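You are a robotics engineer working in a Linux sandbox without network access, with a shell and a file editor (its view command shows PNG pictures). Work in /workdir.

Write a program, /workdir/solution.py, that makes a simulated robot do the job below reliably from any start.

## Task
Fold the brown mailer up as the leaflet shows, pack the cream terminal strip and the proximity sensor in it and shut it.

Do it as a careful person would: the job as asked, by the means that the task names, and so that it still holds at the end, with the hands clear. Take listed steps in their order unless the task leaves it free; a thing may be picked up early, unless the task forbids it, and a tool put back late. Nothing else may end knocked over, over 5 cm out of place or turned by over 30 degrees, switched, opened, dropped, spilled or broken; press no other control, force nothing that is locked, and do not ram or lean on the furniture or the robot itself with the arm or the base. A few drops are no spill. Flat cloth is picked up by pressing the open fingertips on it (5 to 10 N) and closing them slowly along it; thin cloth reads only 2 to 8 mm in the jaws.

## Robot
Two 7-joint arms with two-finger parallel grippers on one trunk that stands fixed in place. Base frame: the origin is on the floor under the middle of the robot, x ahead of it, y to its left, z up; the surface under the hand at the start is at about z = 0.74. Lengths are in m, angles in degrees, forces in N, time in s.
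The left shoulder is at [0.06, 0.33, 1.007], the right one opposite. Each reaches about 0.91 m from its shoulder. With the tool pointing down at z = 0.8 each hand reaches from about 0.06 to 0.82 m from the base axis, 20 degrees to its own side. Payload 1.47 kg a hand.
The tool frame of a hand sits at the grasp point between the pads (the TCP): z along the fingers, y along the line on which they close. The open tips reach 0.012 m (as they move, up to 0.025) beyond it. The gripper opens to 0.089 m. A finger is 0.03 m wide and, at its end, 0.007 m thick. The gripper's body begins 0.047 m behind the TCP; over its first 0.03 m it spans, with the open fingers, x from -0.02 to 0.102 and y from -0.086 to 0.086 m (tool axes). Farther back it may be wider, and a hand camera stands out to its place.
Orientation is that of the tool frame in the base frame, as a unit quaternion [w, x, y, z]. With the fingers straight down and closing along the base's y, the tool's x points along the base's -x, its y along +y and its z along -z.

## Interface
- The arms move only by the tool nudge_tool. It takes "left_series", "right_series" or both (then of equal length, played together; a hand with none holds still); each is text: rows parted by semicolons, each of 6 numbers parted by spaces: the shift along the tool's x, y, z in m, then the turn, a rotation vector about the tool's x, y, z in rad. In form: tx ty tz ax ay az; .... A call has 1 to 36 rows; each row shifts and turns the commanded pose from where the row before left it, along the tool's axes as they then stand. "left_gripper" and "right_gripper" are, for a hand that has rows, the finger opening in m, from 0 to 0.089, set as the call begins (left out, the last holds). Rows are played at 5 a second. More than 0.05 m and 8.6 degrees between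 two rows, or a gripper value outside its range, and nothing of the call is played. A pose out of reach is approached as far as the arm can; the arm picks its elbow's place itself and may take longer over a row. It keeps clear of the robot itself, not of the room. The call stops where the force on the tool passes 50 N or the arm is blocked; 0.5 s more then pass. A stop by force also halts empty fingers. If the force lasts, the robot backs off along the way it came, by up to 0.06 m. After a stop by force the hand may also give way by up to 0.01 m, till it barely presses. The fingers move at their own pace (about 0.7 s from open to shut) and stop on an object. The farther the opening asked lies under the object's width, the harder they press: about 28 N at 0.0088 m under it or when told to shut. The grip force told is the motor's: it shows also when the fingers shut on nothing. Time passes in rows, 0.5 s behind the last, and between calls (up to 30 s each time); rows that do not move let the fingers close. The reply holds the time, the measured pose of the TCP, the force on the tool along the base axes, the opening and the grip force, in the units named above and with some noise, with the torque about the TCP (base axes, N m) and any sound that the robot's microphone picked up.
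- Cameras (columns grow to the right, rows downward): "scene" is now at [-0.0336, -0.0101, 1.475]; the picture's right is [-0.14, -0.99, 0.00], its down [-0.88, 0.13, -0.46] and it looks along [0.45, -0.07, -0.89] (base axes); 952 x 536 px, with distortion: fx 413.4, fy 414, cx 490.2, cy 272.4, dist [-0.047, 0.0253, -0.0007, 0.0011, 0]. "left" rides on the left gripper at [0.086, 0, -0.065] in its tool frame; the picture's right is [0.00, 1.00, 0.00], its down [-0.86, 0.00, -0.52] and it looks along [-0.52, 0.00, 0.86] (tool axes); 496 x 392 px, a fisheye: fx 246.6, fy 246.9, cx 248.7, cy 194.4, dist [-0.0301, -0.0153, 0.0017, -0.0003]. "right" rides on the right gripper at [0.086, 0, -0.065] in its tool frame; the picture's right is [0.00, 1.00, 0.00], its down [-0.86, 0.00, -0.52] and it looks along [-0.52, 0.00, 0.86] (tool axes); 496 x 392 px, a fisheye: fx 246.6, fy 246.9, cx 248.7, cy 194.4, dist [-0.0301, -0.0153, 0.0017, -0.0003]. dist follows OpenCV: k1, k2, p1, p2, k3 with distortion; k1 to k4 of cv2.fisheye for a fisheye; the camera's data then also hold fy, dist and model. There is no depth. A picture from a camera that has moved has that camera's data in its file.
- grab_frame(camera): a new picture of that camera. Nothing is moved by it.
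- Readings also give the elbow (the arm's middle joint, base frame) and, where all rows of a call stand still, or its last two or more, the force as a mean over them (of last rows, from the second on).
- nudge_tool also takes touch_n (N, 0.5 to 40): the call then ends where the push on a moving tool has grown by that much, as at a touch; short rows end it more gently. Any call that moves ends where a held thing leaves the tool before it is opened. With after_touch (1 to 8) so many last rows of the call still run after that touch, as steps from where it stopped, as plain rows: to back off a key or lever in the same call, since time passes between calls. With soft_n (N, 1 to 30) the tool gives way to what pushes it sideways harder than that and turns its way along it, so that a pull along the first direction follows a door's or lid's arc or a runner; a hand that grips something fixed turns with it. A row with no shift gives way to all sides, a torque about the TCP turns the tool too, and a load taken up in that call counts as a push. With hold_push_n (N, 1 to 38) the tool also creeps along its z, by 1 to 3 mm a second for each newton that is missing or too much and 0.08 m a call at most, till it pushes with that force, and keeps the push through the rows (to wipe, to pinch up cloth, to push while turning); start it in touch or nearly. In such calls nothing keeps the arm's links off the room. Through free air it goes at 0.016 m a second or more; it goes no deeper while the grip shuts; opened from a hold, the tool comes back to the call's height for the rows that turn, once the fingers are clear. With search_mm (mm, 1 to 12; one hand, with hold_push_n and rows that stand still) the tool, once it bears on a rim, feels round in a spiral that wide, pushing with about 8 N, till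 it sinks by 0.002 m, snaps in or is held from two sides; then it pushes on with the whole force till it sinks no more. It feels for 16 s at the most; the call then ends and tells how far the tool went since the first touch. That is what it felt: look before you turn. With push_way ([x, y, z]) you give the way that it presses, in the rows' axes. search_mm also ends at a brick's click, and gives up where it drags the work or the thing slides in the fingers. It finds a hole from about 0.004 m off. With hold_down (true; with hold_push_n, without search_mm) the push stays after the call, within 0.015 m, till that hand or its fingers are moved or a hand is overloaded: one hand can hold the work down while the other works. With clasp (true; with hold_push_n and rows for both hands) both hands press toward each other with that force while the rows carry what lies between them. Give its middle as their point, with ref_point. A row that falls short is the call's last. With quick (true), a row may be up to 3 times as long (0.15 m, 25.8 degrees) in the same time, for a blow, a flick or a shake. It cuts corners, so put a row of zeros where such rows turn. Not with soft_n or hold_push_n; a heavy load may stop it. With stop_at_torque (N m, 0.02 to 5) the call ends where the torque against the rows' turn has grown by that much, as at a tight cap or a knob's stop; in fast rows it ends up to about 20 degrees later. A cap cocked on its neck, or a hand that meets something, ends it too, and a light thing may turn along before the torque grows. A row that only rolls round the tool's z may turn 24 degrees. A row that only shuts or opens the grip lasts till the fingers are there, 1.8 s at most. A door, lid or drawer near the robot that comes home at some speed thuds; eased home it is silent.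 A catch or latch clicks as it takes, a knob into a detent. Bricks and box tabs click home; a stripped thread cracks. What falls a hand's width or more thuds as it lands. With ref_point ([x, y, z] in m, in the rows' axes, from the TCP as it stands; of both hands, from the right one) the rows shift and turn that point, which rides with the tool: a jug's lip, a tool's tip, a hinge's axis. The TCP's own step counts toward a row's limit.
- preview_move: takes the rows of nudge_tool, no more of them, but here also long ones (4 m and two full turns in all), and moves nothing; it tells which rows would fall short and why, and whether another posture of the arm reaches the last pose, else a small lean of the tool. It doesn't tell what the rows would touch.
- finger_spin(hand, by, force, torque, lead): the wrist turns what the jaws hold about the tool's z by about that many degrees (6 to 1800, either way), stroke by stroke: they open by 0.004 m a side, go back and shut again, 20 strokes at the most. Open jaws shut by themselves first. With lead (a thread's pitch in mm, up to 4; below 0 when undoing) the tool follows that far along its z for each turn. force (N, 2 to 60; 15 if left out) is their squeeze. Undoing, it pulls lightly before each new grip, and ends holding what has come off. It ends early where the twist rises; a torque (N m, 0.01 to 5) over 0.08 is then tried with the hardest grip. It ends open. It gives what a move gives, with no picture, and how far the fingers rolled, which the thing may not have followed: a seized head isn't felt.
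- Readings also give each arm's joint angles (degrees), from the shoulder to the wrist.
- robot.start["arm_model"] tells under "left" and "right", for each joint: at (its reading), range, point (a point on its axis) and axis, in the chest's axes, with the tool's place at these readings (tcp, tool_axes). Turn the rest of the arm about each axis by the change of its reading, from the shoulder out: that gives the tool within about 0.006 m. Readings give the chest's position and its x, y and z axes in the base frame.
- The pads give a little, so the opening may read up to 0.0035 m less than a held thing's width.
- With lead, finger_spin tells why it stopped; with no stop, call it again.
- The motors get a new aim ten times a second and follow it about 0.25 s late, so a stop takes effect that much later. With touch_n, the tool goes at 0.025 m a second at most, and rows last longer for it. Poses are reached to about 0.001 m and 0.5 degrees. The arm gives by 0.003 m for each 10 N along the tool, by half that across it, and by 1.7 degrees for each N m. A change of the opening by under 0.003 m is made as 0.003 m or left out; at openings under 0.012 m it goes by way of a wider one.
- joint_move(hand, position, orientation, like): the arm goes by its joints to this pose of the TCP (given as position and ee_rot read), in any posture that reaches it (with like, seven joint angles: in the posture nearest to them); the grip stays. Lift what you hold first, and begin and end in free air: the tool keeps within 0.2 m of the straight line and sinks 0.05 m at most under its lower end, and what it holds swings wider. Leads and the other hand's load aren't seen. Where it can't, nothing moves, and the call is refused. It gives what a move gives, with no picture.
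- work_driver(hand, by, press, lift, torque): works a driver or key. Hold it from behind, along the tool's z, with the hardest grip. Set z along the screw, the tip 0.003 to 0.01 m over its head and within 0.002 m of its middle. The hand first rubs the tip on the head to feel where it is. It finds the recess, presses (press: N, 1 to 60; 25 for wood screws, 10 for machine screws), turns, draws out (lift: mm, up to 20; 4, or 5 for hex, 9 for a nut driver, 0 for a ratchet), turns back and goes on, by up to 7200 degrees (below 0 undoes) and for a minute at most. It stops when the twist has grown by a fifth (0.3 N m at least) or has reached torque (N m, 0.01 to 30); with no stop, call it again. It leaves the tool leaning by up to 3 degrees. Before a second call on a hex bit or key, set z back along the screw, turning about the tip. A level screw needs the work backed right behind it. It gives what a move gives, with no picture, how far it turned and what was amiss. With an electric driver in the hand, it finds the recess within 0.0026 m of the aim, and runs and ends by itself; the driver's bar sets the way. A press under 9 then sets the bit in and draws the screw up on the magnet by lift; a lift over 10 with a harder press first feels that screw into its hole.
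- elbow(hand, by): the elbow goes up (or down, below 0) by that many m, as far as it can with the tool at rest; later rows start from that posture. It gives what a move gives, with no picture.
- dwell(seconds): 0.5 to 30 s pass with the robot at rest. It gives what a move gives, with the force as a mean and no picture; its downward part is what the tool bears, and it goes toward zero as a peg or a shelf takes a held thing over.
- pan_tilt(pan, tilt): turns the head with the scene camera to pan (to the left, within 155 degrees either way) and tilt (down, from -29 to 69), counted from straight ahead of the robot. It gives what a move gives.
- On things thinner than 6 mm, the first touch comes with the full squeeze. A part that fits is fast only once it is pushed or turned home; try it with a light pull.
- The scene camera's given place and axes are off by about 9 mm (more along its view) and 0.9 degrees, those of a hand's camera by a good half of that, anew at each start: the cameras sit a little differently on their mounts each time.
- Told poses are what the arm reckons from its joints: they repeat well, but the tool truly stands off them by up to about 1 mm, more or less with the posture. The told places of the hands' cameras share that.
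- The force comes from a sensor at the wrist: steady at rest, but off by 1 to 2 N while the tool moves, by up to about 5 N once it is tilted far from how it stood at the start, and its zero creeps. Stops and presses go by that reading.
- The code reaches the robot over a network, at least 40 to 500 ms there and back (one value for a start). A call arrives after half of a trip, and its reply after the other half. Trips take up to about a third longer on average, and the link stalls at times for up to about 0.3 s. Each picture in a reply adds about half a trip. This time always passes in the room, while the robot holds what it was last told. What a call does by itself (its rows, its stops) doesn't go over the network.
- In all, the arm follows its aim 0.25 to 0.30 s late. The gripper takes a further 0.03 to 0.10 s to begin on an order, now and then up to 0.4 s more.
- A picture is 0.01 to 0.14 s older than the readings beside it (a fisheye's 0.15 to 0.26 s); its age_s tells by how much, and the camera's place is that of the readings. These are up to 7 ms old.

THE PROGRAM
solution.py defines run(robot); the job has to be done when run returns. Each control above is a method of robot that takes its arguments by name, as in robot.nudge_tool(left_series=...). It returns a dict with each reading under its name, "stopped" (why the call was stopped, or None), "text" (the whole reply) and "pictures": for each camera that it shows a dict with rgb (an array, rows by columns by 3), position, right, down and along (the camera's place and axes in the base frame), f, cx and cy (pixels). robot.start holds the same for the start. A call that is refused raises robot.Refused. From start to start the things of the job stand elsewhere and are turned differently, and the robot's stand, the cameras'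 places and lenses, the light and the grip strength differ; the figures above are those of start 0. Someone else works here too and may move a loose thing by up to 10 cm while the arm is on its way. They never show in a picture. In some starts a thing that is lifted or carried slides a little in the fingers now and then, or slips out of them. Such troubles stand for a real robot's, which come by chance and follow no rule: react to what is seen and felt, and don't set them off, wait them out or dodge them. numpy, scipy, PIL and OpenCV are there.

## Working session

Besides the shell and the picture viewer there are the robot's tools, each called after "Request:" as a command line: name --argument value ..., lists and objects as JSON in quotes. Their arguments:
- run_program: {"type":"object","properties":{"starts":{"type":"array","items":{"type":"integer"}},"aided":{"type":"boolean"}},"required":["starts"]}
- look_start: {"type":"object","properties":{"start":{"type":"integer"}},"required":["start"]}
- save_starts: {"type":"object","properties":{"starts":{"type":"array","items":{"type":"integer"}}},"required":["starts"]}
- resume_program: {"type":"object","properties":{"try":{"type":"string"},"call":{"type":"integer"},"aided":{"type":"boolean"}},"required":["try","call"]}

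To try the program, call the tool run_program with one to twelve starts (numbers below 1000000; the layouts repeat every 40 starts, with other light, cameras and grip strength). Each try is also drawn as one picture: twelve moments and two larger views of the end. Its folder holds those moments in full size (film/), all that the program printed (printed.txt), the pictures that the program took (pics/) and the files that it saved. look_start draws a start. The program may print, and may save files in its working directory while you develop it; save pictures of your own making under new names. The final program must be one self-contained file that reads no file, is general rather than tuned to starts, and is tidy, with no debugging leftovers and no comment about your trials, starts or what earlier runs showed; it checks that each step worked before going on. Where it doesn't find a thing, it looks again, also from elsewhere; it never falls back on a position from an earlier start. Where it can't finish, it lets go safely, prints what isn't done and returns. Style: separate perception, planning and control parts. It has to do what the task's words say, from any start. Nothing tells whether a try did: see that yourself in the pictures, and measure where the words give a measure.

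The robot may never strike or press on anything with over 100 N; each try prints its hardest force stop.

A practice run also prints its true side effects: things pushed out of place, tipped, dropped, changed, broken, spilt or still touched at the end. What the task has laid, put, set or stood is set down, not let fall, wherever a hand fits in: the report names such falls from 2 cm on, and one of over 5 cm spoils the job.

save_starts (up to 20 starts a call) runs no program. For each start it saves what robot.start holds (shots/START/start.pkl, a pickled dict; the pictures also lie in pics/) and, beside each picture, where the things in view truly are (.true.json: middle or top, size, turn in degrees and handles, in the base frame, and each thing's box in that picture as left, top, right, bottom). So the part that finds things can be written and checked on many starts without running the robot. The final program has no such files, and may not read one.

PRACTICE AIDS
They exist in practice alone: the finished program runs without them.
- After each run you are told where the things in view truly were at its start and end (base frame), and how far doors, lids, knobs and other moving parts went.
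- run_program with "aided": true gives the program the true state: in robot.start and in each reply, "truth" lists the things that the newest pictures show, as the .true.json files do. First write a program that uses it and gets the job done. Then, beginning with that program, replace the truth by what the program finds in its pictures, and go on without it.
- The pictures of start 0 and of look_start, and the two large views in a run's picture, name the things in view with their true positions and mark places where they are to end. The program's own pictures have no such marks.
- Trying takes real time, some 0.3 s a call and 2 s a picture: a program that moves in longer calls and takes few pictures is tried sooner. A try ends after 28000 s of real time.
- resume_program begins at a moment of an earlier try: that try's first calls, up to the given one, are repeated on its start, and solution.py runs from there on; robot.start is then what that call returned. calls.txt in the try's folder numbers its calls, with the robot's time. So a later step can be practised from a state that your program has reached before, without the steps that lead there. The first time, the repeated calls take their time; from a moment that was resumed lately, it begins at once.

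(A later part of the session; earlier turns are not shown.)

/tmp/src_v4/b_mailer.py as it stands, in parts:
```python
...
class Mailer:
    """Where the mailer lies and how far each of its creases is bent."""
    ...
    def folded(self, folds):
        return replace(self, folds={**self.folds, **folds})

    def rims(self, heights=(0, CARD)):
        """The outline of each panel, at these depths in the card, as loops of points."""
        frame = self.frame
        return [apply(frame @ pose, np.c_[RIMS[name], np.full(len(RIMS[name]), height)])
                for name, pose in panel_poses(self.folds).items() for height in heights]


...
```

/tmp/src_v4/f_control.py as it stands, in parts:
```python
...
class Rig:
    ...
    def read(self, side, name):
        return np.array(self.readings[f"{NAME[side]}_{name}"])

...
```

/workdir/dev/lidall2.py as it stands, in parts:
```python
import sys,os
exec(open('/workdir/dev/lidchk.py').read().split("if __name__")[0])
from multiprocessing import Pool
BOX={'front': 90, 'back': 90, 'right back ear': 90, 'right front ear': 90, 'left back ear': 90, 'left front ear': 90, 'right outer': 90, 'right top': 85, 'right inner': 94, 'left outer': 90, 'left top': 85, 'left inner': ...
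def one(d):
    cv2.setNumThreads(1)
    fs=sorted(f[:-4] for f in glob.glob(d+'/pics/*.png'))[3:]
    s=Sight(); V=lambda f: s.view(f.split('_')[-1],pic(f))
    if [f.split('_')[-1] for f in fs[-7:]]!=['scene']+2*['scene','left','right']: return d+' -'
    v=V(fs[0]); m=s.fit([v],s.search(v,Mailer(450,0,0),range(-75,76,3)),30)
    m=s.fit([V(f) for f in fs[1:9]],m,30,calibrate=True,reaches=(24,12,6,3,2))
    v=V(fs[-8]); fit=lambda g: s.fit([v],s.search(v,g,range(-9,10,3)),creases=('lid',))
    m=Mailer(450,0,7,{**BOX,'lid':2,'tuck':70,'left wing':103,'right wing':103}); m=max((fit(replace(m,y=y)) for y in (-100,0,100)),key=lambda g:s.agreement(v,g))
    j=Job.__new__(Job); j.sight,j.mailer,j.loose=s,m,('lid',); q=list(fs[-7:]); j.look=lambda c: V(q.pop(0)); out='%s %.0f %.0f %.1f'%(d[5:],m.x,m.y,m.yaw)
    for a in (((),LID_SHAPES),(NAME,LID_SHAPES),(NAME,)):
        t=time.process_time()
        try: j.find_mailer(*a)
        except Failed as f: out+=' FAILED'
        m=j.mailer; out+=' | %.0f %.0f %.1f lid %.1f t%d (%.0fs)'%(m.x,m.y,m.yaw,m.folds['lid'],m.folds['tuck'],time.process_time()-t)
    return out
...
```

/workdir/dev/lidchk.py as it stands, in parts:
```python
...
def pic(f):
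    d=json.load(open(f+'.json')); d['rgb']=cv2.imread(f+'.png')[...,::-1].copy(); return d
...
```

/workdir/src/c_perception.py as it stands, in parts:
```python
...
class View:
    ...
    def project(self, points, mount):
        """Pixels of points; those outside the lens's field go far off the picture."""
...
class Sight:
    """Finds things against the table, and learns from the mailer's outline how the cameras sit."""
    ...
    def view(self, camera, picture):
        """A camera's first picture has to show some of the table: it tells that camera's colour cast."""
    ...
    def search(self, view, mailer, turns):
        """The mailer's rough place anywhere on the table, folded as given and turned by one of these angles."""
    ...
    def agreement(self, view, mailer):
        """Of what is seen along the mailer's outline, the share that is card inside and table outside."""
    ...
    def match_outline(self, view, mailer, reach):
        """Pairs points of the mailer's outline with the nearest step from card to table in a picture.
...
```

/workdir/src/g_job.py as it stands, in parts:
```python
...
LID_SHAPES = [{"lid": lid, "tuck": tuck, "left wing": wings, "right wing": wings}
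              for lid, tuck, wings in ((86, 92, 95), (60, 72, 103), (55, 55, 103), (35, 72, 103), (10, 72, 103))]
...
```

```bash
cd /workdir; cat src/c_perception.py
```

```text
# ======================================================================================
# Perception
# ======================================================================================

CARD_TINT, GREY_TINT, TABLE_TINT = 0.18, 0.12, 0.065
MOUNT_ERROR = {"scene": (6.0, 0.6), "left": (3.5, 0.35), "right": (3.5, 0.35)}


class View:
    """One picture with the camera that took it. Its tint is zero for the blue table and grows toward brown."""

    def __init__(self, camera, picture):
        self.camera = camera
        self.lens = {key: picture[key] for key in ("f", "fy", "cx", "cy", "dist", "model")}
        self.told = pose_of(1000 * np.asarray(picture["position"]),
                            np.column_stack([picture["right"], picture["down"], picture["along"]]))
        self.rgb = cv2.GaussianBlur(np.asarray(picture["rgb"], np.float32), (0, 0), 0.7)
        self.warmth = self.rgb[..., 0] - self.rgb[..., 2]
        self.tint = self.warmth / (self.rgb.sum(axis=2) + 12)

    def table(self):
        """Where the picture shows the table, in the light or in the shade."""
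        blue, light = self.tint < TABLE_TINT, self.rgb[..., 2]
        return blue & (light > 0.45 * np.median(light[blue])) if blue.any() else blue

    def place(self, mount):
        """The camera's pose once the error of its mount (shift, turn) is put right."""
        return self.told @ pose_of(mount[:3], Rotation.from_rotvec(np.radians(mount[3:6])).as_matrix())

    def project(self, points, mount):
        """Pixels of points; those outside the lens's field go far off the picture."""
        pose, k = self.place(mount), self.lens["dist"]
        x, y, z = np.moveaxis((points - pose[:3, 3]) @ pose[:3, :3], -1, 0)
        radius = np.hypot(x, y) + 1e-9
        angle = np.arctan2(radius, z)
        if self.lens["model"] == "fisheye":
            a2 = np.minimum(angle, 1.4) ** 2
            scale = angle * (1 + a2 * (k[0] + a2 * (k[1] + a2 * (k[2] + a2 * k[3])))) / radius
            u, v = x * scale, y * scale
        else:
            a, b = np.array([x, y]) * np.tan(np.minimum(angle, 1.1)) / radius
            r2 = a * a + b * b
            scale = 1 + r2 * (k[0] + r2 * (k[1] + r2 * k[4]))
            u = a * scale + 2 * k[2] * a * b + k[3] * (r2 + 2 * a * a)
            v = b * scale + k[2] * (r2 + 2 * b * b) + 2 * k[3] * a * b
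        return np.stack([u * self.lens["f"] + self.lens["cx"], v * self.lens["fy"] + self.lens["cy"]], axis=-1)


def sample(image, pixels):
    """An image's values at a two-dimensional array of pixels, zero off the image."""
    return cv2.remap(image, pixels.astype(np.float32), None, cv2.INTER_LINEAR)


@dataclass(frozen=True)
class Plan:
    """A level grid over the table, to see pictures from above."""
    x: float
    y: float
    rows: int
    columns: int
    cell: float

    @classmethod
    def around(cls, point, reach, cell):
        count = 2 * int(reach / cell) + 1
        return cls(point[0] - count // 2 * cell, point[1] - count // 2 * cell, count, count, cell)

    def points(self, height):
        rows, columns = np.mgrid[:self.rows, :self.columns]
        return np.dstack([*self.place(rows, columns), np.full(rows.shape, TABLE_Z + height)])

    def place(self, row, column):
        return self.x + row * self.cell, self.y + column * self.cell

    def pixels(self, points):
        return ((np.asarray(points)[..., :2] - (self.x, self.y)) / self.cell)[..., ::-1]


WORKSPACE = Plan(0, -840, 270, 400, 4.0)
WITHIN_REACH = Plan(130, -720, 280, 576, 2.5)


def fill(shape, loops, zoom=1):
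    mask = np.zeros((shape[0] * zoom, shape[1] * zoom), np.uint8)
    for loop in loops:
        cv2.fillPoly(mask, [np.round(16 * (zoom * (loop + 0.5) - 0.5)).astype(np.int32)], 1, shift=4)
    return mask


def disc(radius):
    return cv2.getStructuringElement(cv2.MORPH_ELLIPSE, (2 * radius + 1,) * 2)


def greyness(tint):
    return np.exp(-((tint - GREY_TINT) / 0.05) ** 2)


def detail(image):
    """An image without its smooth shading."""
    return image - cv2.GaussianBlur(image, (0, 0), 7)


def newly_grey(tints, earlier):
    """Where something grey has come to lie on the bare table, or on something of a warm colour."""
    return cv2.dilate(((greyness(tints) > 0.6) & (greyness(earlier) < 0.1)).astype(np.uint8), disc(2))


def match_part(image, plan, part, least, seen=np.asarray, ground=0.0):
    """The pose in which a part, on a ground of that tint, best fits an image on a plan; None if the score is too low.

    The image holds tints, or what the function seen makes of them. The best possible score is 1.
    """
    half = int(round((part.length / 2 + 14) / plan.cell))
    x, y = np.mgrid[-half:half + 1, -half:half + 1] * plan.cell
    image = image.astype(np.float32)

    def match(yaw):
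        c, s = cos_sin(yaw)
        along, across = c * x + s * y, abs(c * y - s * x)
        tints = np.full(x.shape, ground, np.float32)
        for first, last, width, tint in part.looks:
            tints[(first <= along) & (along < last) & (across < width / 2)] = tint
        template = cv2.GaussianBlur(seen(tints), (0, 0), 1.5 / plan.cell)
        near = ((abs(along) < part.length / 2 + 12) & (across < part.width / 2 + 12)).astype(np.float32)
        template = (template - template[near > 0].mean()) * near
        sums, squares, products = (cv2.filter2D(values, -1, kernel)[half:-half, half:-half]
                                   for values, kernel in ((image, near), (image ** 2, near), (image, template)))
        _, score, _, (column, row) = cv2.minMaxLoc(2 * products / (squares - sums ** 2 / near.sum() + (template ** 2).sum()))
        return score, yaw, plan.place(row + half, column + half)

    rough = max(match(yaw) for yaw in range(0, 360, 10))[1]
    score, yaw, place = max(match(yaw) for yaw in rough + np.arange(-7.5, 8, 1.5))
    return pose_of((*place, TABLE_Z), rz(yaw)) if score > least else None


@dataclass(frozen=True)
class Table:
    """The table's near edge (at the foot of its front face), its two ends, and points on the low and the tall things on it."""
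    edge: float
    ends: tuple
    low: np.ndarray
    tall: np.ndarray


class Sight:
    """Finds things against the table, and learns from the mailer's outline how the cameras sit."""

    def __init__(self):
        self.mounts = {camera: np.zeros(7) for camera in MOUNT_ERROR}
        self.casts = {}

    def view(self, camera, picture):
        """A camera's first picture has to show some of the table: it tells that camera's colour cast."""
        view = View(camera, picture)
        if camera not in self.casts:
            light = view.rgb.sum(axis=2)
            self.casts[camera] = np.percentile(cv2.blur(view.tint, (5, 5))[light > 0.6 * np.median(light)], 3)
        view.tint -= self.casts[camera]
        return view

    def from_above(self, view, image, plan=WORKSPACE, height=CARD):
        return sample(image, view.project(plan.points(height), self.mounts[view.camera]))

    def shadow(self, view, mailer, plan):
        """The part of the table that the mailer hides from a camera."""
        eye = view.place(self.mounts[view.camera])[:3, 3]
        loops = [eye + (rim - eye) * (eye[2] - TABLE_Z) / np.maximum(eye[2] - rim[:, 2:], 20) for rim in mailer.rims((0,))]
        return fill((plan.rows, plan.columns), [plan.pixels(loop) for loop in loops])

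    def search(self, view, mailer, turns):
        """The mailer's rough place anywhere on the table, folded as given and turned by one of these angles."""
        half, cell = 110, WORKSPACE.cell
        evidence = self.from_above(view, (view.tint > CARD_TINT).astype(np.float32) - view.table())
        evidence = cv2.copyMakeBorder(evidence, half, half, half, half, cv2.BORDER_CONSTANT)
        patch = Plan.around((mailer.x, mailer.y), half * cell, cell)
        found = []
        for yaw in mailer.yaw + np.asarray(turns):
            inside = self.shadow(view, replace(mailer, yaw=yaw), patch)
            template = (2.0 * inside - cv2.dilate(inside, disc(5))).astype(np.float32)
            _, score, _, (column, row) = cv2.minMaxLoc(cv2.matchTemplate(evidence, template, cv2.TM_CCORR))
            found.append((score / abs(template).sum(), *WORKSPACE.place(row, column), yaw))
        return Mailer(*max(found)[1:], mailer.folds)

    def silhouette(self, view, mailer):
        inside = fill(view.tint.shape, [view.project(rim, self.mounts[view.camera]) for rim in mailer.rims()])
        return cv2.morphologyEx(inside, cv2.MORPH_CLOSE, disc(2))

    def cover(self, view, mailer):
        """How much of the card in a picture the mailer accounts for; table within its outline counts against it."""
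        inside = self.silhouette(view, mailer) > 0
        return int((view.tint > CARD_TINT)[inside].sum()) - 3 * int(view.table()[inside].sum())

    def agreement(self, view, mailer):
        """Of what is seen along the mailer's outline, the share that is card inside and table outside."""
        inside = self.silhouette(view, mailer)
        inner = cv2.erode(inside, disc(2)) > cv2.erode(inside, disc(5))
        outer = cv2.dilate(inside, disc(5)) > cv2.dilate(inside, disc(2))
        card, table = view.tint > CARD_TINT, view.table()
        right, wrong = card[inner].sum() + table[outer].sum(), table[inner].sum() + card[outer].sum()
        return right / max(right + wrong, 0.3 * (inner.sum() + outer.sum()), 1)

    def bare_table(self, view):
        """Two masks over the workspace: where the bare table is seen, and the table's whole top."""
        light = self.from_above(view, view.rgb[..., 2], height=0)
        bare = (self.from_above(view, view.tint, height=0) < TABLE_TINT) & (light > 0)
        lit = (bare & (light > 0.7 * np.median(light[bare]))).astype(np.uint8)
        _, labels, stats, _ = cv2.connectedComponentsWithStats(cv2.morphologyEx(lit, cv2.MORPH_OPEN, disc(6)))
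        areas = stats[1:, cv2.CC_STAT_AREA]
        if not len(areas):
            raise Failed("the table is not in sight")
        large = np.isin(labels, 1 + np.flatnonzero(areas > areas.max() / 8))
        return bare, fill(bare.shape, [cv2.convexHull(cv2.findNonZero(large.astype(np.uint8)))[:, 0]])

    def survey_table(self, view, mailer):
        bare, top = self.bare_table(view)
        things = (cv2.erode(top, disc(3)) > bare) & ~cv2.dilate(self.shadow(view, mailer, WORKSPACE), disc(3)).astype(bool)
        things = cv2.morphologyEx(things.astype(np.uint8), cv2.MORPH_OPEN, np.ones((2, 2)))
        _, labels, stats, _ = cv2.connectedComponentsWithStats(things)
        tall = stats[labels, cv2.CC_STAT_AREA] * WORKSPACE.cell ** 2 > 5000
        x, y = WORKSPACE.place(*np.nonzero(top))
        return Table(x[abs(y - mailer.y) < 150].min(), (y.min(), y.max()),
                     *(np.column_stack(WORKSPACE.place(*np.nonzero(things & kind))) for kind in (~tall, tall)))

    def tints_past(self, view, mailer, balls):
        """The tints of the table within reach, left blank where the mailer or a ball (x, y, z, radius) is in the way."""
        eye = view.place(self.mounts[view.camera])[:3, 3]
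        rays = WITHIN_REACH.points(10) - eye
        rays /= np.linalg.norm(rays, axis=2, keepdims=True)
        middles = balls[:, :3] - eye
        hidden = ((middles ** 2).sum(axis=1) - (rays @ middles.T) ** 2 < (balls[:, 3] + 45) ** 2).any(axis=2)
        hidden |= cv2.dilate(self.shadow(view, mailer, WITHIN_REACH), disc(2)) > 0
        return np.where(hidden, np.nan, self.from_above(view, cv2.blur(view.tint, (3, 3)), WITHIN_REACH, 10))

    def part_on_table(self, view, part, mailer, plan, likely=None):
        """The pose of a part's foot on the table, or None.

        On the bare table its tints tell it. Close to other things its grey has to do, but only where it is likely.
        """
        tint = self.from_above(view, np.minimum(view.tint, 0.45), plan, part.height / 2)
        tint[cv2.dilate(self.shadow(view, mailer, plan), disc(int(6 / plan.cell))) > 0] = 0
        foot = match_part(tint, plan, part, 0.78)
        if foot is None and likely is not None:
            return match_part(greyness(tint) * likely, plan, part, 0.5, greyness)
        return foot

    def parts_in_mailer(self, view, parts, mailer):
        """The poses, in the mailer's frame, of those of the parts that are seen in it from above.

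        Card in the shade is as grey as they are, so the tints are first put right for the light.
        """
        plan = Plan.around((mailer.x, mailer.y), 150, 1.0)
        points, found = plan.points(0), {}
        free = within(points, mailer.frame, HALF_DEPTH + 1, WING_Y)
        tints = cv2.GaussianBlur(np.minimum(view.tint, 0.45) - 0.15 * np.log(view.rgb.sum(axis=2) + 12), (0, 0), 0.7)
        for part in parts:
            image = detail(self.from_above(view, tints, plan, CARD + 0.7 * part.height)) * free
            foot = match_part(image, plan, part, 0.5, detail, 0.21)
            if foot is not None:
                free &= ~within(points, foot, part.length / 2 + 5, part.width / 2 + 5)
                found[part] = shifted(np.linalg.solve(mailer.frame, foot), (0, 0, CARD))
        return found

    def overhang(self, view, grip):
        """How far a held part reaches from the pose grip toward the camera, or None if the table is not behind it."""
        reach, across = np.mgrid[70:5:-0.5, -3:4]
        points = apply(grip, np.dstack([-reach, across, np.full(reach.shape, 2)]))
        tint = sample(view.tint, view.project(points, self.mounts[view.camera]))
        first = np.argmax(tint.mean(axis=1) > TABLE_TINT)
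        return reach[first, 0] if first > 4 else None

    def match_outline(self, view, mailer, reach):
        """Pairs points of the mailer's outline with the nearest step from card to table in a picture.

        Gives the points' numbers, the pixels found and the outward normals there.
        """
        loops = [view.project(rim, self.mounts[view.camera]) for rim in mailer.rims()]
        zoom = 3
        mask = cv2.morphologyEx(fill(view.tint.shape, loops, zoom), cv2.MORPH_CLOSE, disc(2 * zoom)).astype(np.float32)
        pixels = np.vstack(loops)
        along = np.vstack([np.roll(loop, -1, axis=0) - np.roll(loop, 1, axis=0) for loop in loops])
        normals = along[:, ::-1] * (1, -1) / (np.linalg.norm(along, axis=1, keepdims=True) + 1e-9)

        def beside(offsets):
            return pixels[:, None] + normals[:, None] * np.asarray(offsets)[:, None]

        covered = sample(mask, zoom * (beside([-4, -2, -0.6, 0.6, 2, 4]) + 0.5) - 0.5) > 0.5
        outward = covered[:, 1:3].all(axis=1) & ~covered[:, 3:].any(axis=1)
        inward = covered[:, 3:5].all(axis=1) & ~covered[:, :3].any(axis=1)
        in_picture = ((pixels > 4) & (pixels < np.array(view.tint.shape[::-1]) - 5)).all(axis=1)
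        normals[inward] *= -1
        numbers = np.flatnonzero((outward | inward) & in_picture)
        pixels, normals = pixels[numbers], normals[numbers]
        if not len(numbers):
            return numbers, pixels, normals

        offsets = np.arange(-reach - 3, reach + 3.1, 0.5)
        tint, warmth = sample(view.tint, beside(offsets)), sample(view.warmth, beside(offsets))
        before, after = slice(0, -11), slice(11, None)
        middle = (warmth[:, before] + warmth[:, after]) / 2
        first, second = warmth[:, 5:-6] - middle, warmth[:, 6:-5] - middle
        steps = (tint[:, before] > CARD_TINT) & (tint[:, after] < TABLE_TINT) & (first >= 0) & (second < 0)
        places = offsets[5:-6] + 0.5 * first / np.maximum(first - second, 1e-6)
        nearest = np.where(steps, abs(places), np.inf).argmin(axis=1)
        rows = np.arange(len(numbers))
        found = steps[rows, nearest]
        hits = pixels + normals * places[rows, nearest][:, None]
        return numbers[found], hits[found], normals[found]

    def fit(self, views, mailer, slack=10.0, creases=(), calibrate=False, reaches=(16, 8, 4, 2)):
        """Fits the mailer's place, the named creases and, if asked, the cameras' mounts to pictures."""
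        cameras = sorted({view.camera for view in views}) if calibrate else []
        bends = [mailer.folds.get(name, 0) for name in creases]
        prior = np.r_[mailer.x, mailer.y, mailer.yaw, bends, np.zeros(7 * len(cameras))]
        spread = np.concatenate([[slack, slack, slack / 2], np.full(len(creases), 10.0)]
                                + [np.r_[np.repeat(MOUNT_ERROR[camera], 3), 0.5] for camera in cameras])

        def unpack(values):
            mounts = dict(zip(cameras, values[3 + len(creases):].reshape(-1, 7)))
            return Mailer(*values[:3], {**mailer.folds, **dict(zip(creases, values[3:]))}), {**self.mounts, **mounts}

        def misses(values, matches):
            guess, mounts = unpack(values)
            points = np.vstack(guess.rims())
            return [((view.project(points[numbers], mounts[view.camera]) - hits) * normals).sum(axis=1) + mounts[view.camera][6]
                    for view, (numbers, hits, normals) in zip(views, matches)]

        values = prior.copy()
        for reach in reaches:
            matches = [self.match_outline(view, unpack(values)[0], reach) for view in views]
            for _ in range(3):
                weights = 0.5 / np.sqrt(1 + (np.concatenate(misses(values, matches)) / (reach / 4)) ** 2)
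                values = least_squares(lambda v: np.r_[weights * np.concatenate(misses(v, matches)), (v - prior) / spread],
                                       values, method="lm", x_scale=spread, max_nfev=2 * len(values) + 4).x
            self.mounts = unpack(values)[1]
        return unpack(values)[0]

    def locate(self, views, guess, creases):
        """Fits the mailer near a guess or, if the first picture does not bear that out, wherever it is found."""
        first, mailer = views[0], self.fit(views, guess, creases=creases)
        if self.agreement(first, mailer) >= 0.85:
            return mailer
        rough = self.search(first, self.search(first, guess, range(-48, 49, 6)), range(-6, 7, 3))
        return max(mailer, self.fit(views, rough, creases=creases), key=lambda fit: self.agreement(first, fit))
```

View /workdir/runs/088_start373/film.png

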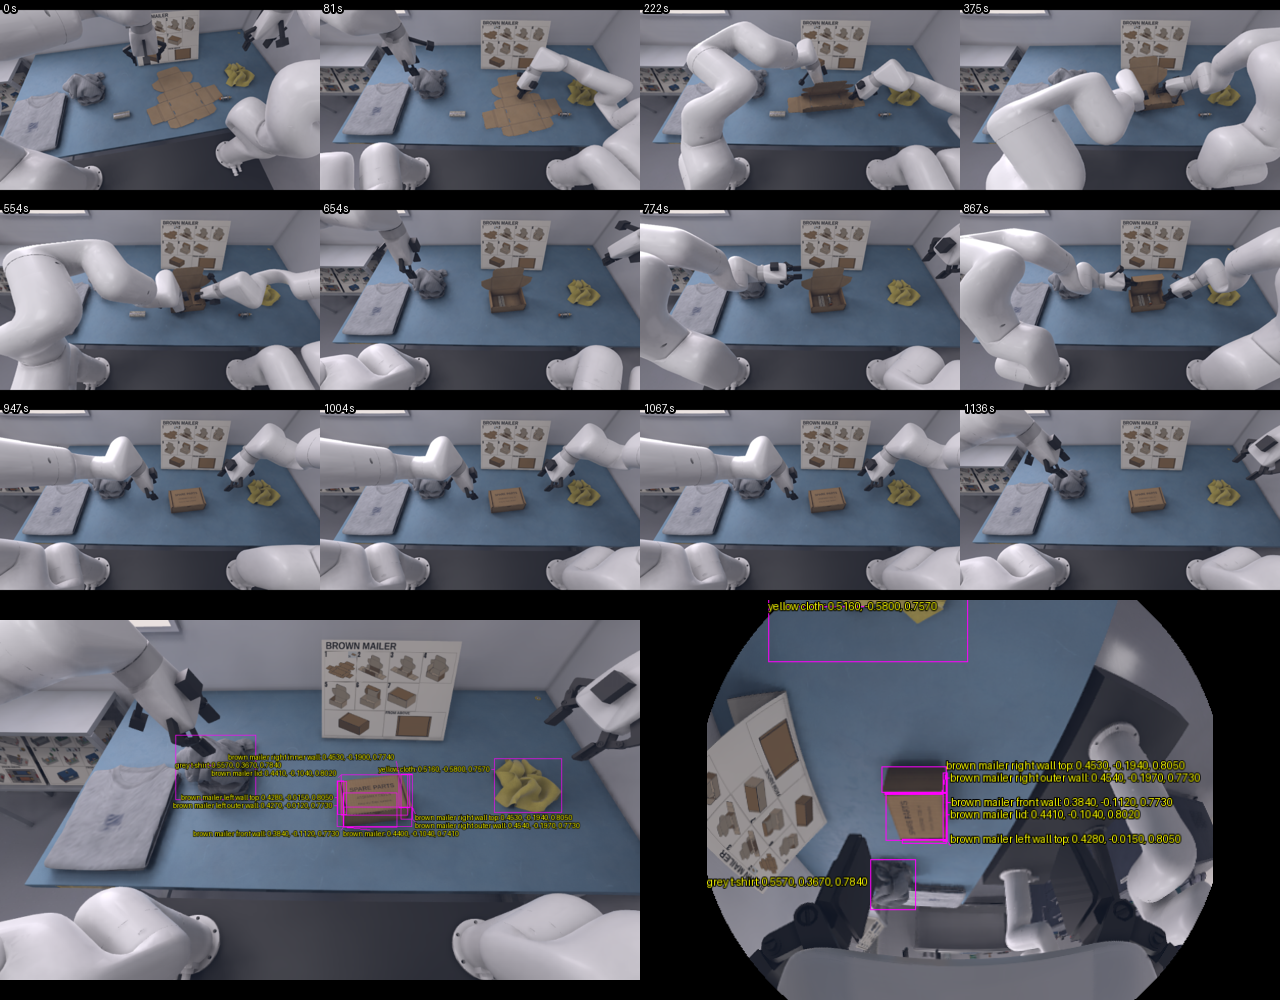

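```bash
cd /workdir; cat dev/lidchk.py | head -30; time python3 dev/lidall2.py 088
```

```text
import pickle,sys,numpy as np,json,cv2,glob,time
exec(''.join(open(f).read() for f in sorted(glob.glob('/workdir/src/[a-z]_*.py'))))
def pic(f):
    d=json.load(open(f+'.json')); d['rgb']=cv2.imread(f+'.png')[...,::-1].copy(); return d
if __name__=='__main__':
    model,st=pickle.load(open('runs/080_start303/states.pkl','rb'))
    n,mounts,casts,m,*_=st['fold_flaps']
    s=Sight(); s.mounts,s.casts=mounts,casts
    d='runs/078_start303/pics/'
    V={k:s.view(k.split('_')[1],pic(d+k)) for k in ('434_scene','441_scene','443_left','445_right')}
    base=Mailer(*m); print(base)
    for folds in ({"lid": 86, "tuck": 92, "left wing": 95, "right wing": 95},{"lid": 35, "tuck": 72},{"lid": 60, "tuck": 80},{"lid": 10, "tuck": 72}):
        before=base.folded(folds); v=V['434_scene']
        a=s.fit([v],before,creases=('lid',))
        rough=s.search(v,s.search(v,before,range(-48,49,6)),range(-6,7,3)); b=s.fit([v],rough,creases=('lid',))
        for g in (a,b):
            h=s.fit(list(V.values())[1:],g,creases=('lid',))
            print(folds['lid'],'scene %.0f %.0f %.1f lid %.0f ag %.2f'%(g.x,g.y,g.yaw,g.folds['lid'],s.agreement(v,g)),'| all %.0f %.0f %.1f lid %.0f'%(h.x,h.y,h.yaw,h.folds['lid']),['%.2f'%s.agreement(w,h) for w in list(V.values())[1:]])
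088_start360 438 27 10.2 | 434 28 10.6 lid 87.5 t92 (2s) | 433 26 9.8 lid 87.4 t92 (2s) | 433 26 9.8 lid 88.8 t92 (0s)
088_start362 447 13 6.8 | 440 12 7.0 lid 86.4 t92 (2s) | 440 12 7.0 lid 87.8 t92 (3s) | 440 12 7.0 lid 89.5 t92 (1s)
088_start363 432 16 9.3 | 423 15 9.1 lid 86.1 t92 (2s) | 426 15 8.7 lid 90.6 t92 (2s) | 426 15 8.8 lid 92.6 t92 (0s)
088_start365 451 -40 6.9 | 443 -42 6.8 lid 87.6 t92 (2s) | 443 -42 6.4 lid 88.1 t92 (3s) | 443 -42 6.4 lid 90.4 t92 (0s)
088_start366 432 17 4.7 | 429 18 4.6 lid 87.6 t92 (2s) | 428 18 5.2 lid 87.8 t92 (3s) | 428 18 5.2 lid 89.7 t92 (1s)
088_start368 437 -72 4.1 | 432 -72 4.1 lid 87.6 t92 (2s) | 432 -73 3.9 lid 87.9 t92 (3s) | 432 -73 3.9 lid 89.9 t92 (0s)
088_start369 419 -132 4.8 | 411 -133 3.8 lid 87.6 t92 (2s) | 413 -134 3.0 lid 90.0 t92 (3s) | 413 -133 3.0 lid 92.4 t92 (1s)
088_start372 468 -29 6.0 | 461 -29 6.6 lid 87.7 t92 (2s) | 461 -29 6.0 lid 87.5 t92 (3s) | 461 -29 5.9 lid 89.2 t92 (1s)
088_start373 439 -110 7.6 | 439 -102 7.8 lid 87.6 t92 (2s) | 440 -102 7.0 lid 86.1 t92 (3s) | 440 -102 7.0 lid 84.9 t92 (0s)
088_start374 469 31 8.0 | 464 31 8.2 lid 87.8 t92 (2s) | 464 31 7.9 lid 90.3 t92 (3s) | 464 31 7.9 lid 92.5 t92 (0s)
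088_start377 424 -87 7.4 | 418 -89 5.7 lid 87.8 t92 (2s) | 417 -90 6.4 lid 90.3 t92 (3s) | 417 -90 6.4 lid 92.3 t92 (0s)
088_start379 467 -27 4.9 | 461 -26 5.4 lid 87.6 t92 (2s) | 460 -27 5.4 lid 87.9 t92 (3s) | 460 -27 5.4 lid 89.8 t92 (0s)
real	0m57.947s
user	1m50.511s
sys	0m0.672s
```

View /tmp/v.png

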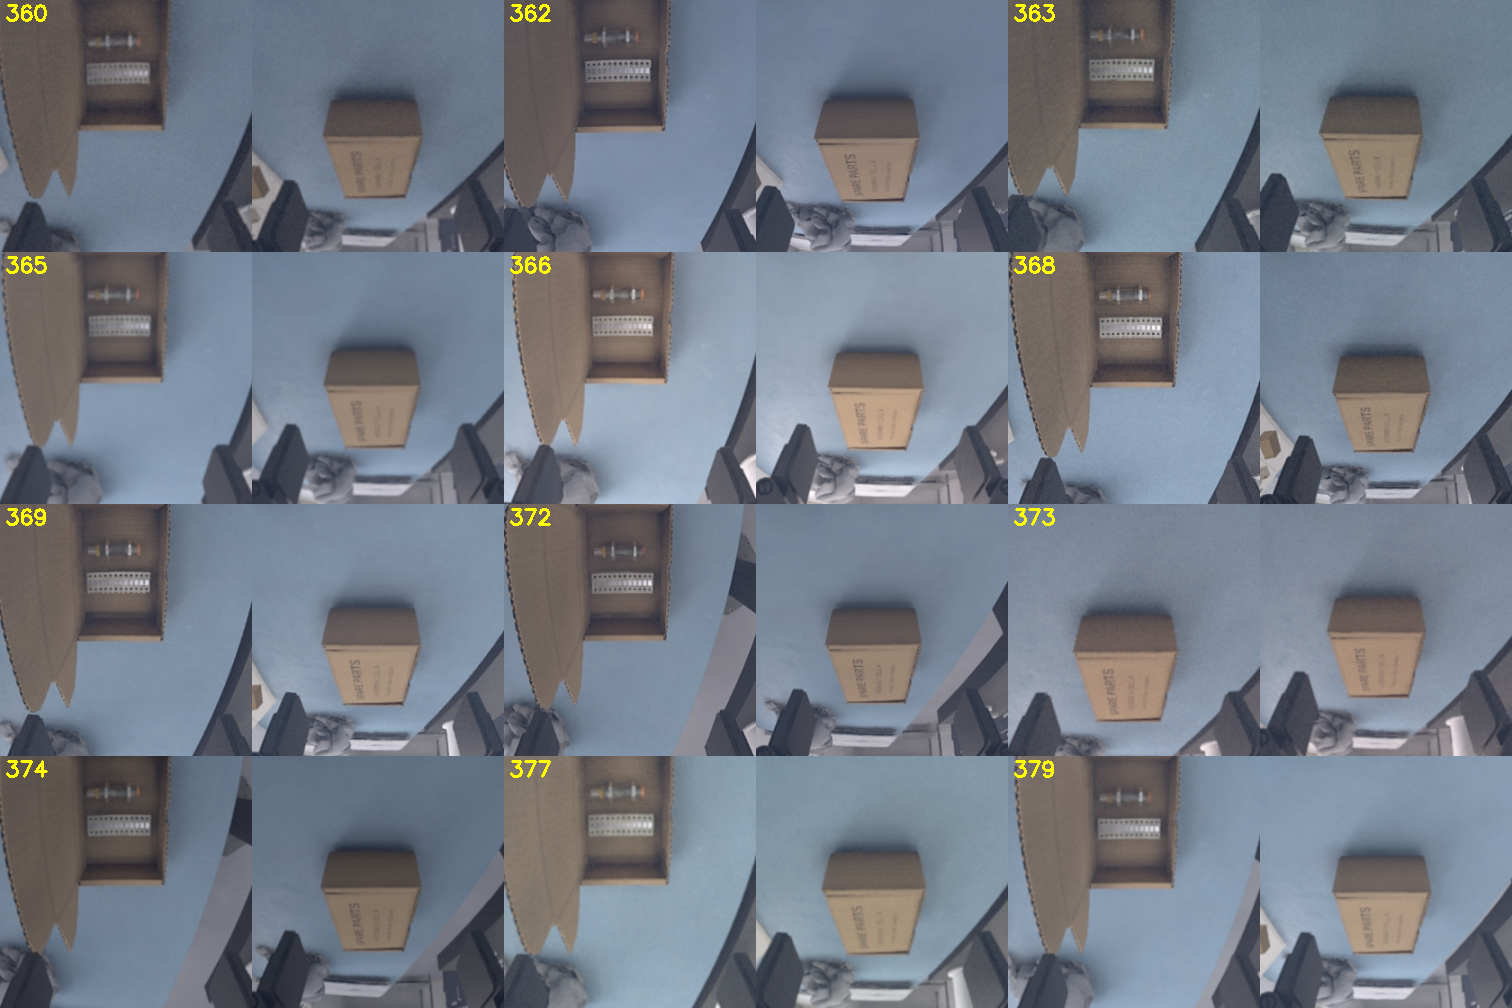

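```bash
cd /workdir; cat > dev/lid4.py <<'E'
import sys,os
exec(open('/workdir/dev/lidchk.py').read().split("if __name__")[0])
BOX={'front': 90, 'back': 90, 'right back ear': 90, 'right front ear': 90, 'left back ear': 90, 'left front ear': 90, 'right outer': 90, 'right top': 85, 'right inner': 94, 'left outer': 90, 'left top': 85, 'left inner': 94}
def load(d):
    fs=sorted(f[:-4] for f in glob.glob(d+'/pics/*.png'))[3:]
    s=Sight(); V=lambda f: s.view(f.split('_')[-1],pic(f))
    v=V(fs[0]); m=s.fit([v],s.search(v,Mailer(450,0,0),range(-75,76,3)),30)
    m=s.fit([V(f) for f in fs[1:9]],m,30,calibrate=True,reaches=(24,12,6,3,2))
    views=[V(f) for f in fs[-3:]]; v=views[0]
    fit=lambda g: s.fit([v],s.search(v,g,range(-9,10,3)),creases=('lid',))
    m=Mailer(450,0,7,{**BOX,**LID_SHAPES[0]}); m=max((fit(replace(m,y=y)) for y in (-100,0,100)),key=lambda g:s.agreement(v,g))
    m=s.fit(views,m.folded(LID_SHAPES[0]),creases=('lid',)); m=s.fit(views,m,creases=('lid',))
    return s,views,m
if __name__=='__main__':
    rows=[]
    for d in sys.argv[1:]:
        s,views,m=load(d); print(d,m.x,m.y,m.yaw,m.folds['lid'],{k:np.round(v,2).tolist() for k,v in s.mounts.items()})
        t=[]
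        for v in views:
            P=v.project(np.vstack(m.rims()),s.mounts[v.camera]); c=((P.min(0)+P.max(0))/2).astype(int); Z=3; R=80
            a=cv2.getRectSubPix(np.ascontiguousarray(v.rgb[...,::-1]).astype(np.uint8),(2*R+1,2*R+1),(float(c[0]),float(c[1])))
            a=cv2.resize(a,None,fx=Z,fy=Z,interpolation=cv2.INTER_CUBIC); a=(255*(a/255)**.7).astype(np.uint8)
            n,h,nm=s.match_outline(v,m,4)
            T=lambda p: tuple(np.round((p-c+R+.5)*Z-.5).astype(int).tolist())
            for p in P[n]: cv2.circle(a,T(p),1,(0,255,0),-1)
            for p in h: cv2.circle(a,T(p),1,(0,0,255),-1)
            t.append(a)
        rows.append(np.hstack(t))
    cv2.imwrite('/tmp/v.png',np.vstack(rows))
E
python3 dev/lid4.py runs/088_start373 runs/088_start360; sed -n 40,140p src/b_mailer.py
```

```text
runs/088_start373 439.66169209480745 -102.3826930926762 6.974387505681255 85.04212412644081 {'scene': [-2.85, -5.99, 26.07, 0.19, -1.15, -0.46, 0.63], 'left': [-4.65, 3.83, 2.49, -0.2, 0.07, -0.72, 0.42], 'right': [-1.07, 6.81, -4.16, -0.54, 0.5, 0.55, 0.69]}
runs/088_start360 433.1063063575528 26.277552160535947 9.80079755311716 88.69307652660734 {'scene': [5.04, -1.31, 12.51, -0.21, 0.47, -0.62, 0.44], 'left': [3.04, -0.03, 10.76, -0.23, 0.14, 0.21, 0.82], 'right': [-0.95, 0.31, 2.81, -0.4, -0.09, 0.0, 0.72]}
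            crease = (0, side * outline[0][1])
            plan[f"{name} {part}"] = (parent, crease, (side, 0), [(x, side * y) for x, y in outline])
    return plan


PANELS = cutting_plan()
RIMS = {name: resample(panel[3], 5.0) for name, panel in PANELS.items()}


def panel_poses(folds):
    """Where each panel of the flat blank gets to, in the mailer's frame, with the creases so bent."""
    poses = {"floor": np.eye(4)}
    for name, (parent, point, axis, _) in PANELS.items():
        if parent:
            poses[name] = poses[parent] @ about(np.array([*point, CARD / 2]), turn((*axis, 0), folds.get(name, 0)))
    return poses


@dataclass(frozen=True)
class Mailer:
    """Where the mailer lies and how far each of its creases is bent."""
    x: float
    y: float
    yaw: float
    folds: dict = field(default_factory=dict)

    @property
    def frame(self):
        return pose_of((self.x, self.y, TABLE_Z), rz(self.yaw))

    def folded(self, folds):
        return replace(self, folds={**self.folds, **folds})

    def rims(self, heights=(0, CARD)):
        """The outline of each panel, at these depths in the card, as loops of points."""
        frame = self.frame
        return [apply(frame @ pose, np.c_[RIMS[name], np.full(len(RIMS[name]), height)])
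                for name, pose in panel_poses(self.folds).items() for height in heights]


# ======================================================================================
# The parts
# ======================================================================================

@dataclass(frozen=True)
class Part:
    """A part to be packed: its size, where along it to grip, its side of the mailer, and how it looks.

    The looks are stretches along the part, each with its two ends, its width and its tint.
    """
    name: str
    length: float
    width: float
    height: float
    grip_at: float
    side: int
    looks: tuple

    def corners(self, foot):
        return apply(foot, [(x * self.length / 2, y * self.width / 2, 0) for x in (-1, 1) for y in (-1, 1)])


PARTS = (Part("terminal strip", 88, 30, 16, 0, LEFT, ((-44, 44, 32, 0.11),)),
         Part("proximity sensor", 71, 28, 24, -6, RIGHT,
              ((-35, -28, 18, 0.4), (-28, 19, 20, 0.1), (19, 26, 15, 0.3), (26, 36, 12, 0.09))))
```

View /tmp/v.png

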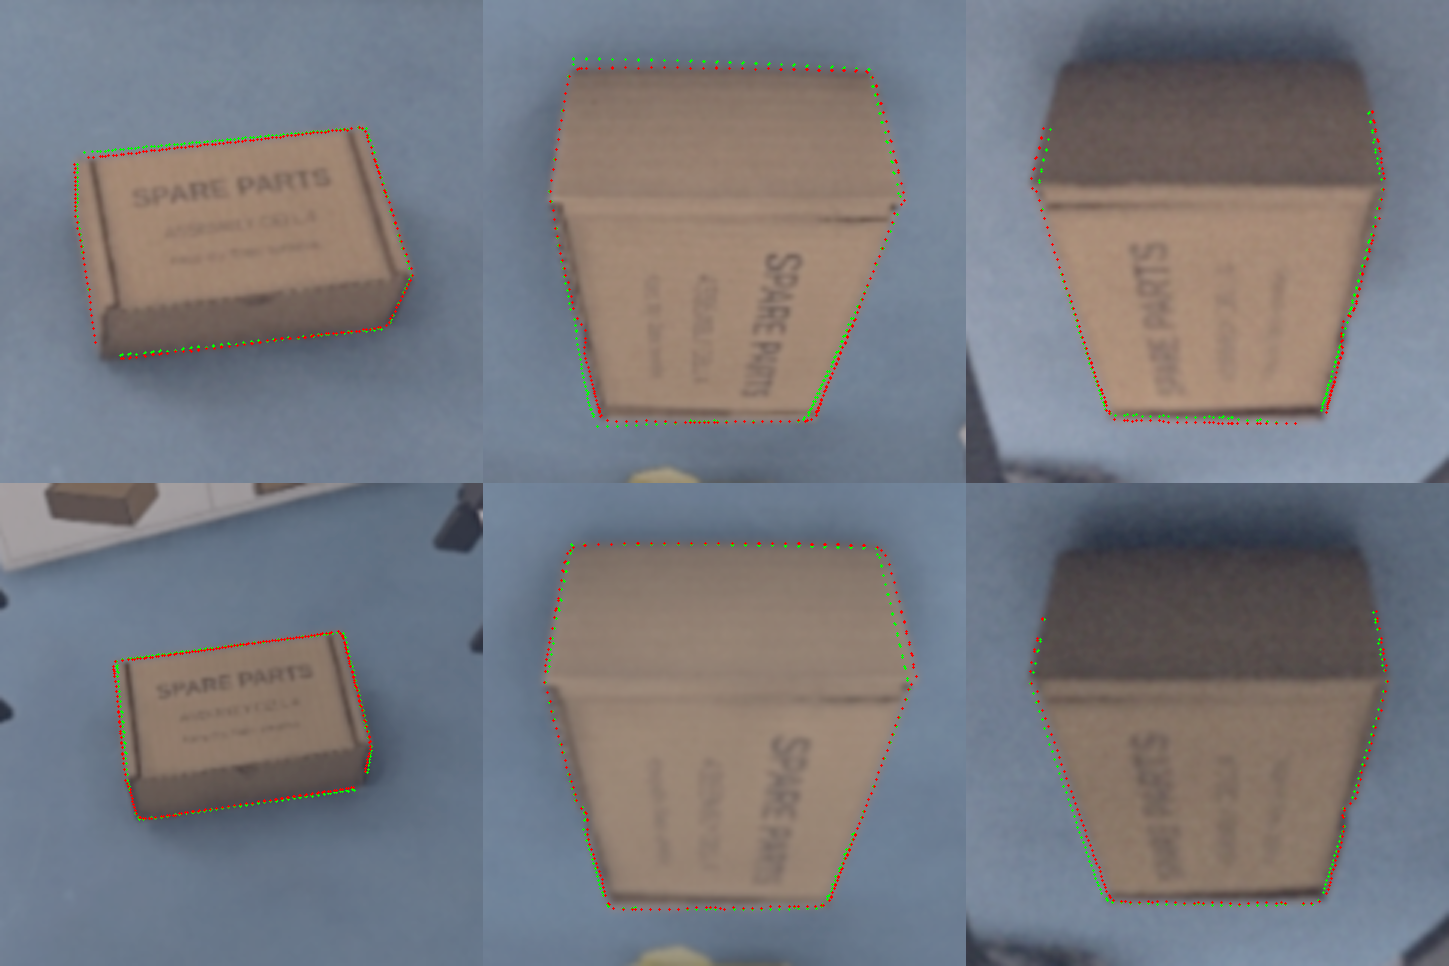

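```bash
cd /workdir; cat > dev/lid5.py <<'E'
exec(open('/workdir/dev/lid4.py').read().split("if __name__=='__main__':\n    rows")[0])
from multiprocessing import Pool
import copy
def one(d):
    cv2.setNumThreads(1)
    fs=sorted(f[:-4] for f in glob.glob(d+'/pics/*.png'))[3:]
    if [f.split('_')[-1] for f in fs[-3:]]!=['scene','left','right']: return d+' -'
    s,views,m=load(d); out='%s plain %.1f |'%(d[5:],m.folds['lid'])
    for start in (86,80,91):
        t=copy.deepcopy(s); g=m.folded({'lid':start})
        g=t.fit(views,g,creases=('lid',),calibrate=True,reaches=(8,4,2,2)); out+=' %.1f'%g.folds['lid']
    return out
if __name__=='__main__':
    ds=sorted(sum((glob.glob(f'runs/{r}_start*') for r in sys.argv[1:]),[]))
    with Pool(2) as p:
        for r in p.imap(one,ds): print(r,flush=True)
E
time python3 dev/lid5.py 088 086; grep -n "heard" runs/088_start373/calls.txt | tail -5; tail -3 runs/088_start373/calls.txt | cut -c1-300; ls runs | sed 's/_start.*//' | uniq -c | tail -22 | tr '\n' ';'
```

```text
086_start321 plain 91.0 | 87.4 87.1 91.2
086_start324 plain 89.8 | 86.4 85.6 91.2
086_start327 plain 90.6 | 87.3 87.2 91.0
086_start330 plain 92.4 | 86.9 86.6 91.4
086_start331 plain 92.2 | 86.8 86.5 91.1
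086_start335 plain 91.7 | 86.8 86.6 90.9
086_start336 plain 88.9 | 86.3 86.1 91.6
086_start338 plain 90.9 | 86.9 86.8 90.9
086_start343 plain 90.4 | 87.0 86.9 90.3
086_start345 plain 89.9 | 86.5 86.3 91.4
086_start349 plain 90.0 | 86.8 85.7 91.2
086_start352 plain 92.1 | 87.5 87.4 90.3
088_start360 plain 88.7 | 86.5 86.4 91.3
088_start362 plain 90.0 | 87.5 87.2 90.6
088_start363 plain 92.5 | 86.6 86.4 90.8
088_start365 plain 90.2 | 87.4 86.4 91.4
088_start366 plain 89.7 | 86.5 86.3 91.4
088_start368 plain 90.0 | 86.8 86.3 91.5
088_start369 plain 92.2 | 86.9 86.8 90.8
088_start372 plain 90.2 | 86.8 86.9 91.1
088_start373 plain 85.0 | 87.9 87.5 90.4
088_start374 plain 92.3 | 87.3 87.0 91.3
088_start377 plain 92.1 | 87.1 86.9 91.1
088_start379 plain 89.8 | 86.5 86.4 90.9
485 1134.7 s nudge_tool
486 1135.5 s nudge_tool
487 1136.3 s nudge_tool
      1 067;      1 068;      1 069;      1 070;      1 071;      1 072;      1 073;      4 074;     12 075;      1 076;      1 077;     12 078;      1 079;      2 080;      1 081;      1 082;      1 083;      1 084;      1 085;     12 086;      1 087;     12 088;
real	1m43.866s
user	3m23.530s
sys	0m0.964s
```

```bash
cd /workdir; cat dev/hook.py | cut -c1-200 | head -70; grep -l "" runs/*/printed.txt | while read f; do n=$(wc -l < $f); [ $n -gt 100 ] && echo -n "$(dirname $f | cut -c6-):$n "; done
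```

```text
# ---- dev only
import pickle, sys, time, base64, traceback
np.set_printoptions(suppress=True, precision=1, linewidth=200)
SHORT = {'front wall':'F','back wall':'B','left front ear':'lfe','right front ear':'rfe','left back ear':'lbe','right back ear':'rbe','left outer wall':'lo','right outer wall':'ro','left wall top':'lt
class D: job = None; lines = []; truth = {}; states = {}; shown = {}; n = 0; base = 0; pics = []; joints = []
def log(*a): D.lines.append(' '.join(str(v) for v in a))
def take(rep):
    for t in rep.get('truth') or []: D.truth[t['name']] = t
def tstate(full=False):
    m = D.truth.get('brown mailer')
    if not m: return ''
    s = 'T(%.0f %.0f z%.0f y%.1f t%.0f)' % (1000 * m['centre'][0], 1000 * m['centre'][1], 1000 * m['centre'][2] - 741, (m['yaw'] + 180) % 180 - 90, m['tilt'])
    for k, v in SHORT.items():
        t = D.truth.get('brown mailer ' + k)
        if t and (abs(t['now'] - D.shown.get(v, 0)) > 1.5 or (full and abs(t['now']) > 1.5)):
            s += ' %s=%.0f' % (v, t['now']); D.shown[v] = t['now']
    for k in ('cream terminal strip', 'proximity sensor'):
        t = D.truth.get(k)
        if t and (np.abs(np.array(t['centre']) - D.shown.get(k, 0)).max() > .0025):
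            s += ' %s(%.0f %.0f z%.0f y%.0f t%.0f)' % (k.split()[-1], *(1000 * np.array(t['centre']) - (0, 0, 740)), t['yaw'], t['tilt']); D.shown[k] = np.array(t['centre'])
    return s
def where():
    names = []
    f = sys._getframe(2)
    while f and len(names) < 9:
        me = f.f_locals.get('self')
        if isinstance(me, Trip) and f.f_code.co_name in ('go', 'touch'): names.append('+'.join(f.f_locals.get('legs') or [f.f_locals.get('leg')]))
        elif isinstance(me, Job): names.append(f.f_code.co_name); break
        f = f.f_back
    return '/'.join(reversed(names))
_call = Rig.call
def call(self, control, **a):
    try: r = _call(self, control, **a)
    except Failed as f: log('REFUSED', f); raise
    finally: D.n += 1
    take(self.readings)
    side = LEFT if ('left_series' in a or a.get('hand') == 'left') else RIGHT if ('right_series' in a or a.get('hand') == 'right') else getattr(D, 'side', LEFT)
    D.side = side
    p = self.pose(side); tip = apply(p, (0, 0, finger_length(min(self.opening(side), 89))))
    fr = D.job.mailer.frame if D.job and D.job.mailer else np.eye(4)
    heard = [l for l in self.readings['text'].splitlines() if l.startswith('heard')]
    log('%3d %5.0fs %-26s %s %-4s p%s o%.1f f%s' % (D.base + D.n, self.readings['time_s'], where(), NAME[side][0], control[:4], apply(np.linalg.inv(fr), tip), self.opening(side), fr[:3, :3].T @ self.f
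    D.joints.append((D.base + D.n, side, self.joints(side).round().tolist()))
    if 'out of reach' in self.readings['text']: log('       REACH', self.joints(LEFT), self.joints(RIGHT), [l for l in self.readings['text'].splitlines() if 'reach' in l])
    return r
Rig.call = call
def picture(self, camera):
    rep = self.robot.grab_frame(camera=camera); D.n += 1; take(rep)
    D.pics.append((D.base + D.n, camera, {k: (cv2.imencode('.jpg', np.asarray(v), [1, 97, cv2.IMWRITE_JPEG_SAMPLING_FACTOR, cv2.IMWRITE_JPEG_SAMPLING_FACTOR_444])[1] if k == 'rgb' else v) for k, v in 
    return rep['pictures'][camera]
Rig.picture = picture
_find = Job.find_mailer
def find(self, *a, **k):
    t = time.process_time(); r = _find(self, *a, **k); m = self.mailer; T = D.truth.get('brown mailer')
    err = ' err(%.1f %.1f %.1f)' % (m.x - 1000 * T['centre'][0], m.y - 1000 * T['centre'][1], m.yaw - ((T['yaw'] + 180) % 180 - 90)) if T else ''
    log('%3d    FIND %.1f %.1f %.1f moved %.1f%s ag %.2f cpu %.1f' % (D.base + D.n, m.x, m.y, m.yaw, r, err, D.ag, time.process_time() - t), ' '.join('%s=%.0f' % (c, m.folds[c]) for c in self.loose), 
    return r
Job.find_mailer = find
_ag = Sight.agreement
def ag(self, *a):
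    D.ag = _ag(self, *a); return D.ag
Sight.agreement = ag
_opt = Job.options
def options(self, side, ways, *a, **k):
    t = time.process_time(); o = _opt(self, side, ways, *a, **k)
    if o: log('       PLAN', NAME[side], 'way', [w is o[0].way for w in ways].index(True), 'cost %.1f' % o[0].cost, o[0].at_home.round(), 'cpu %.1f' % (time.process_time() - t))
    return o
Job.options = options
```

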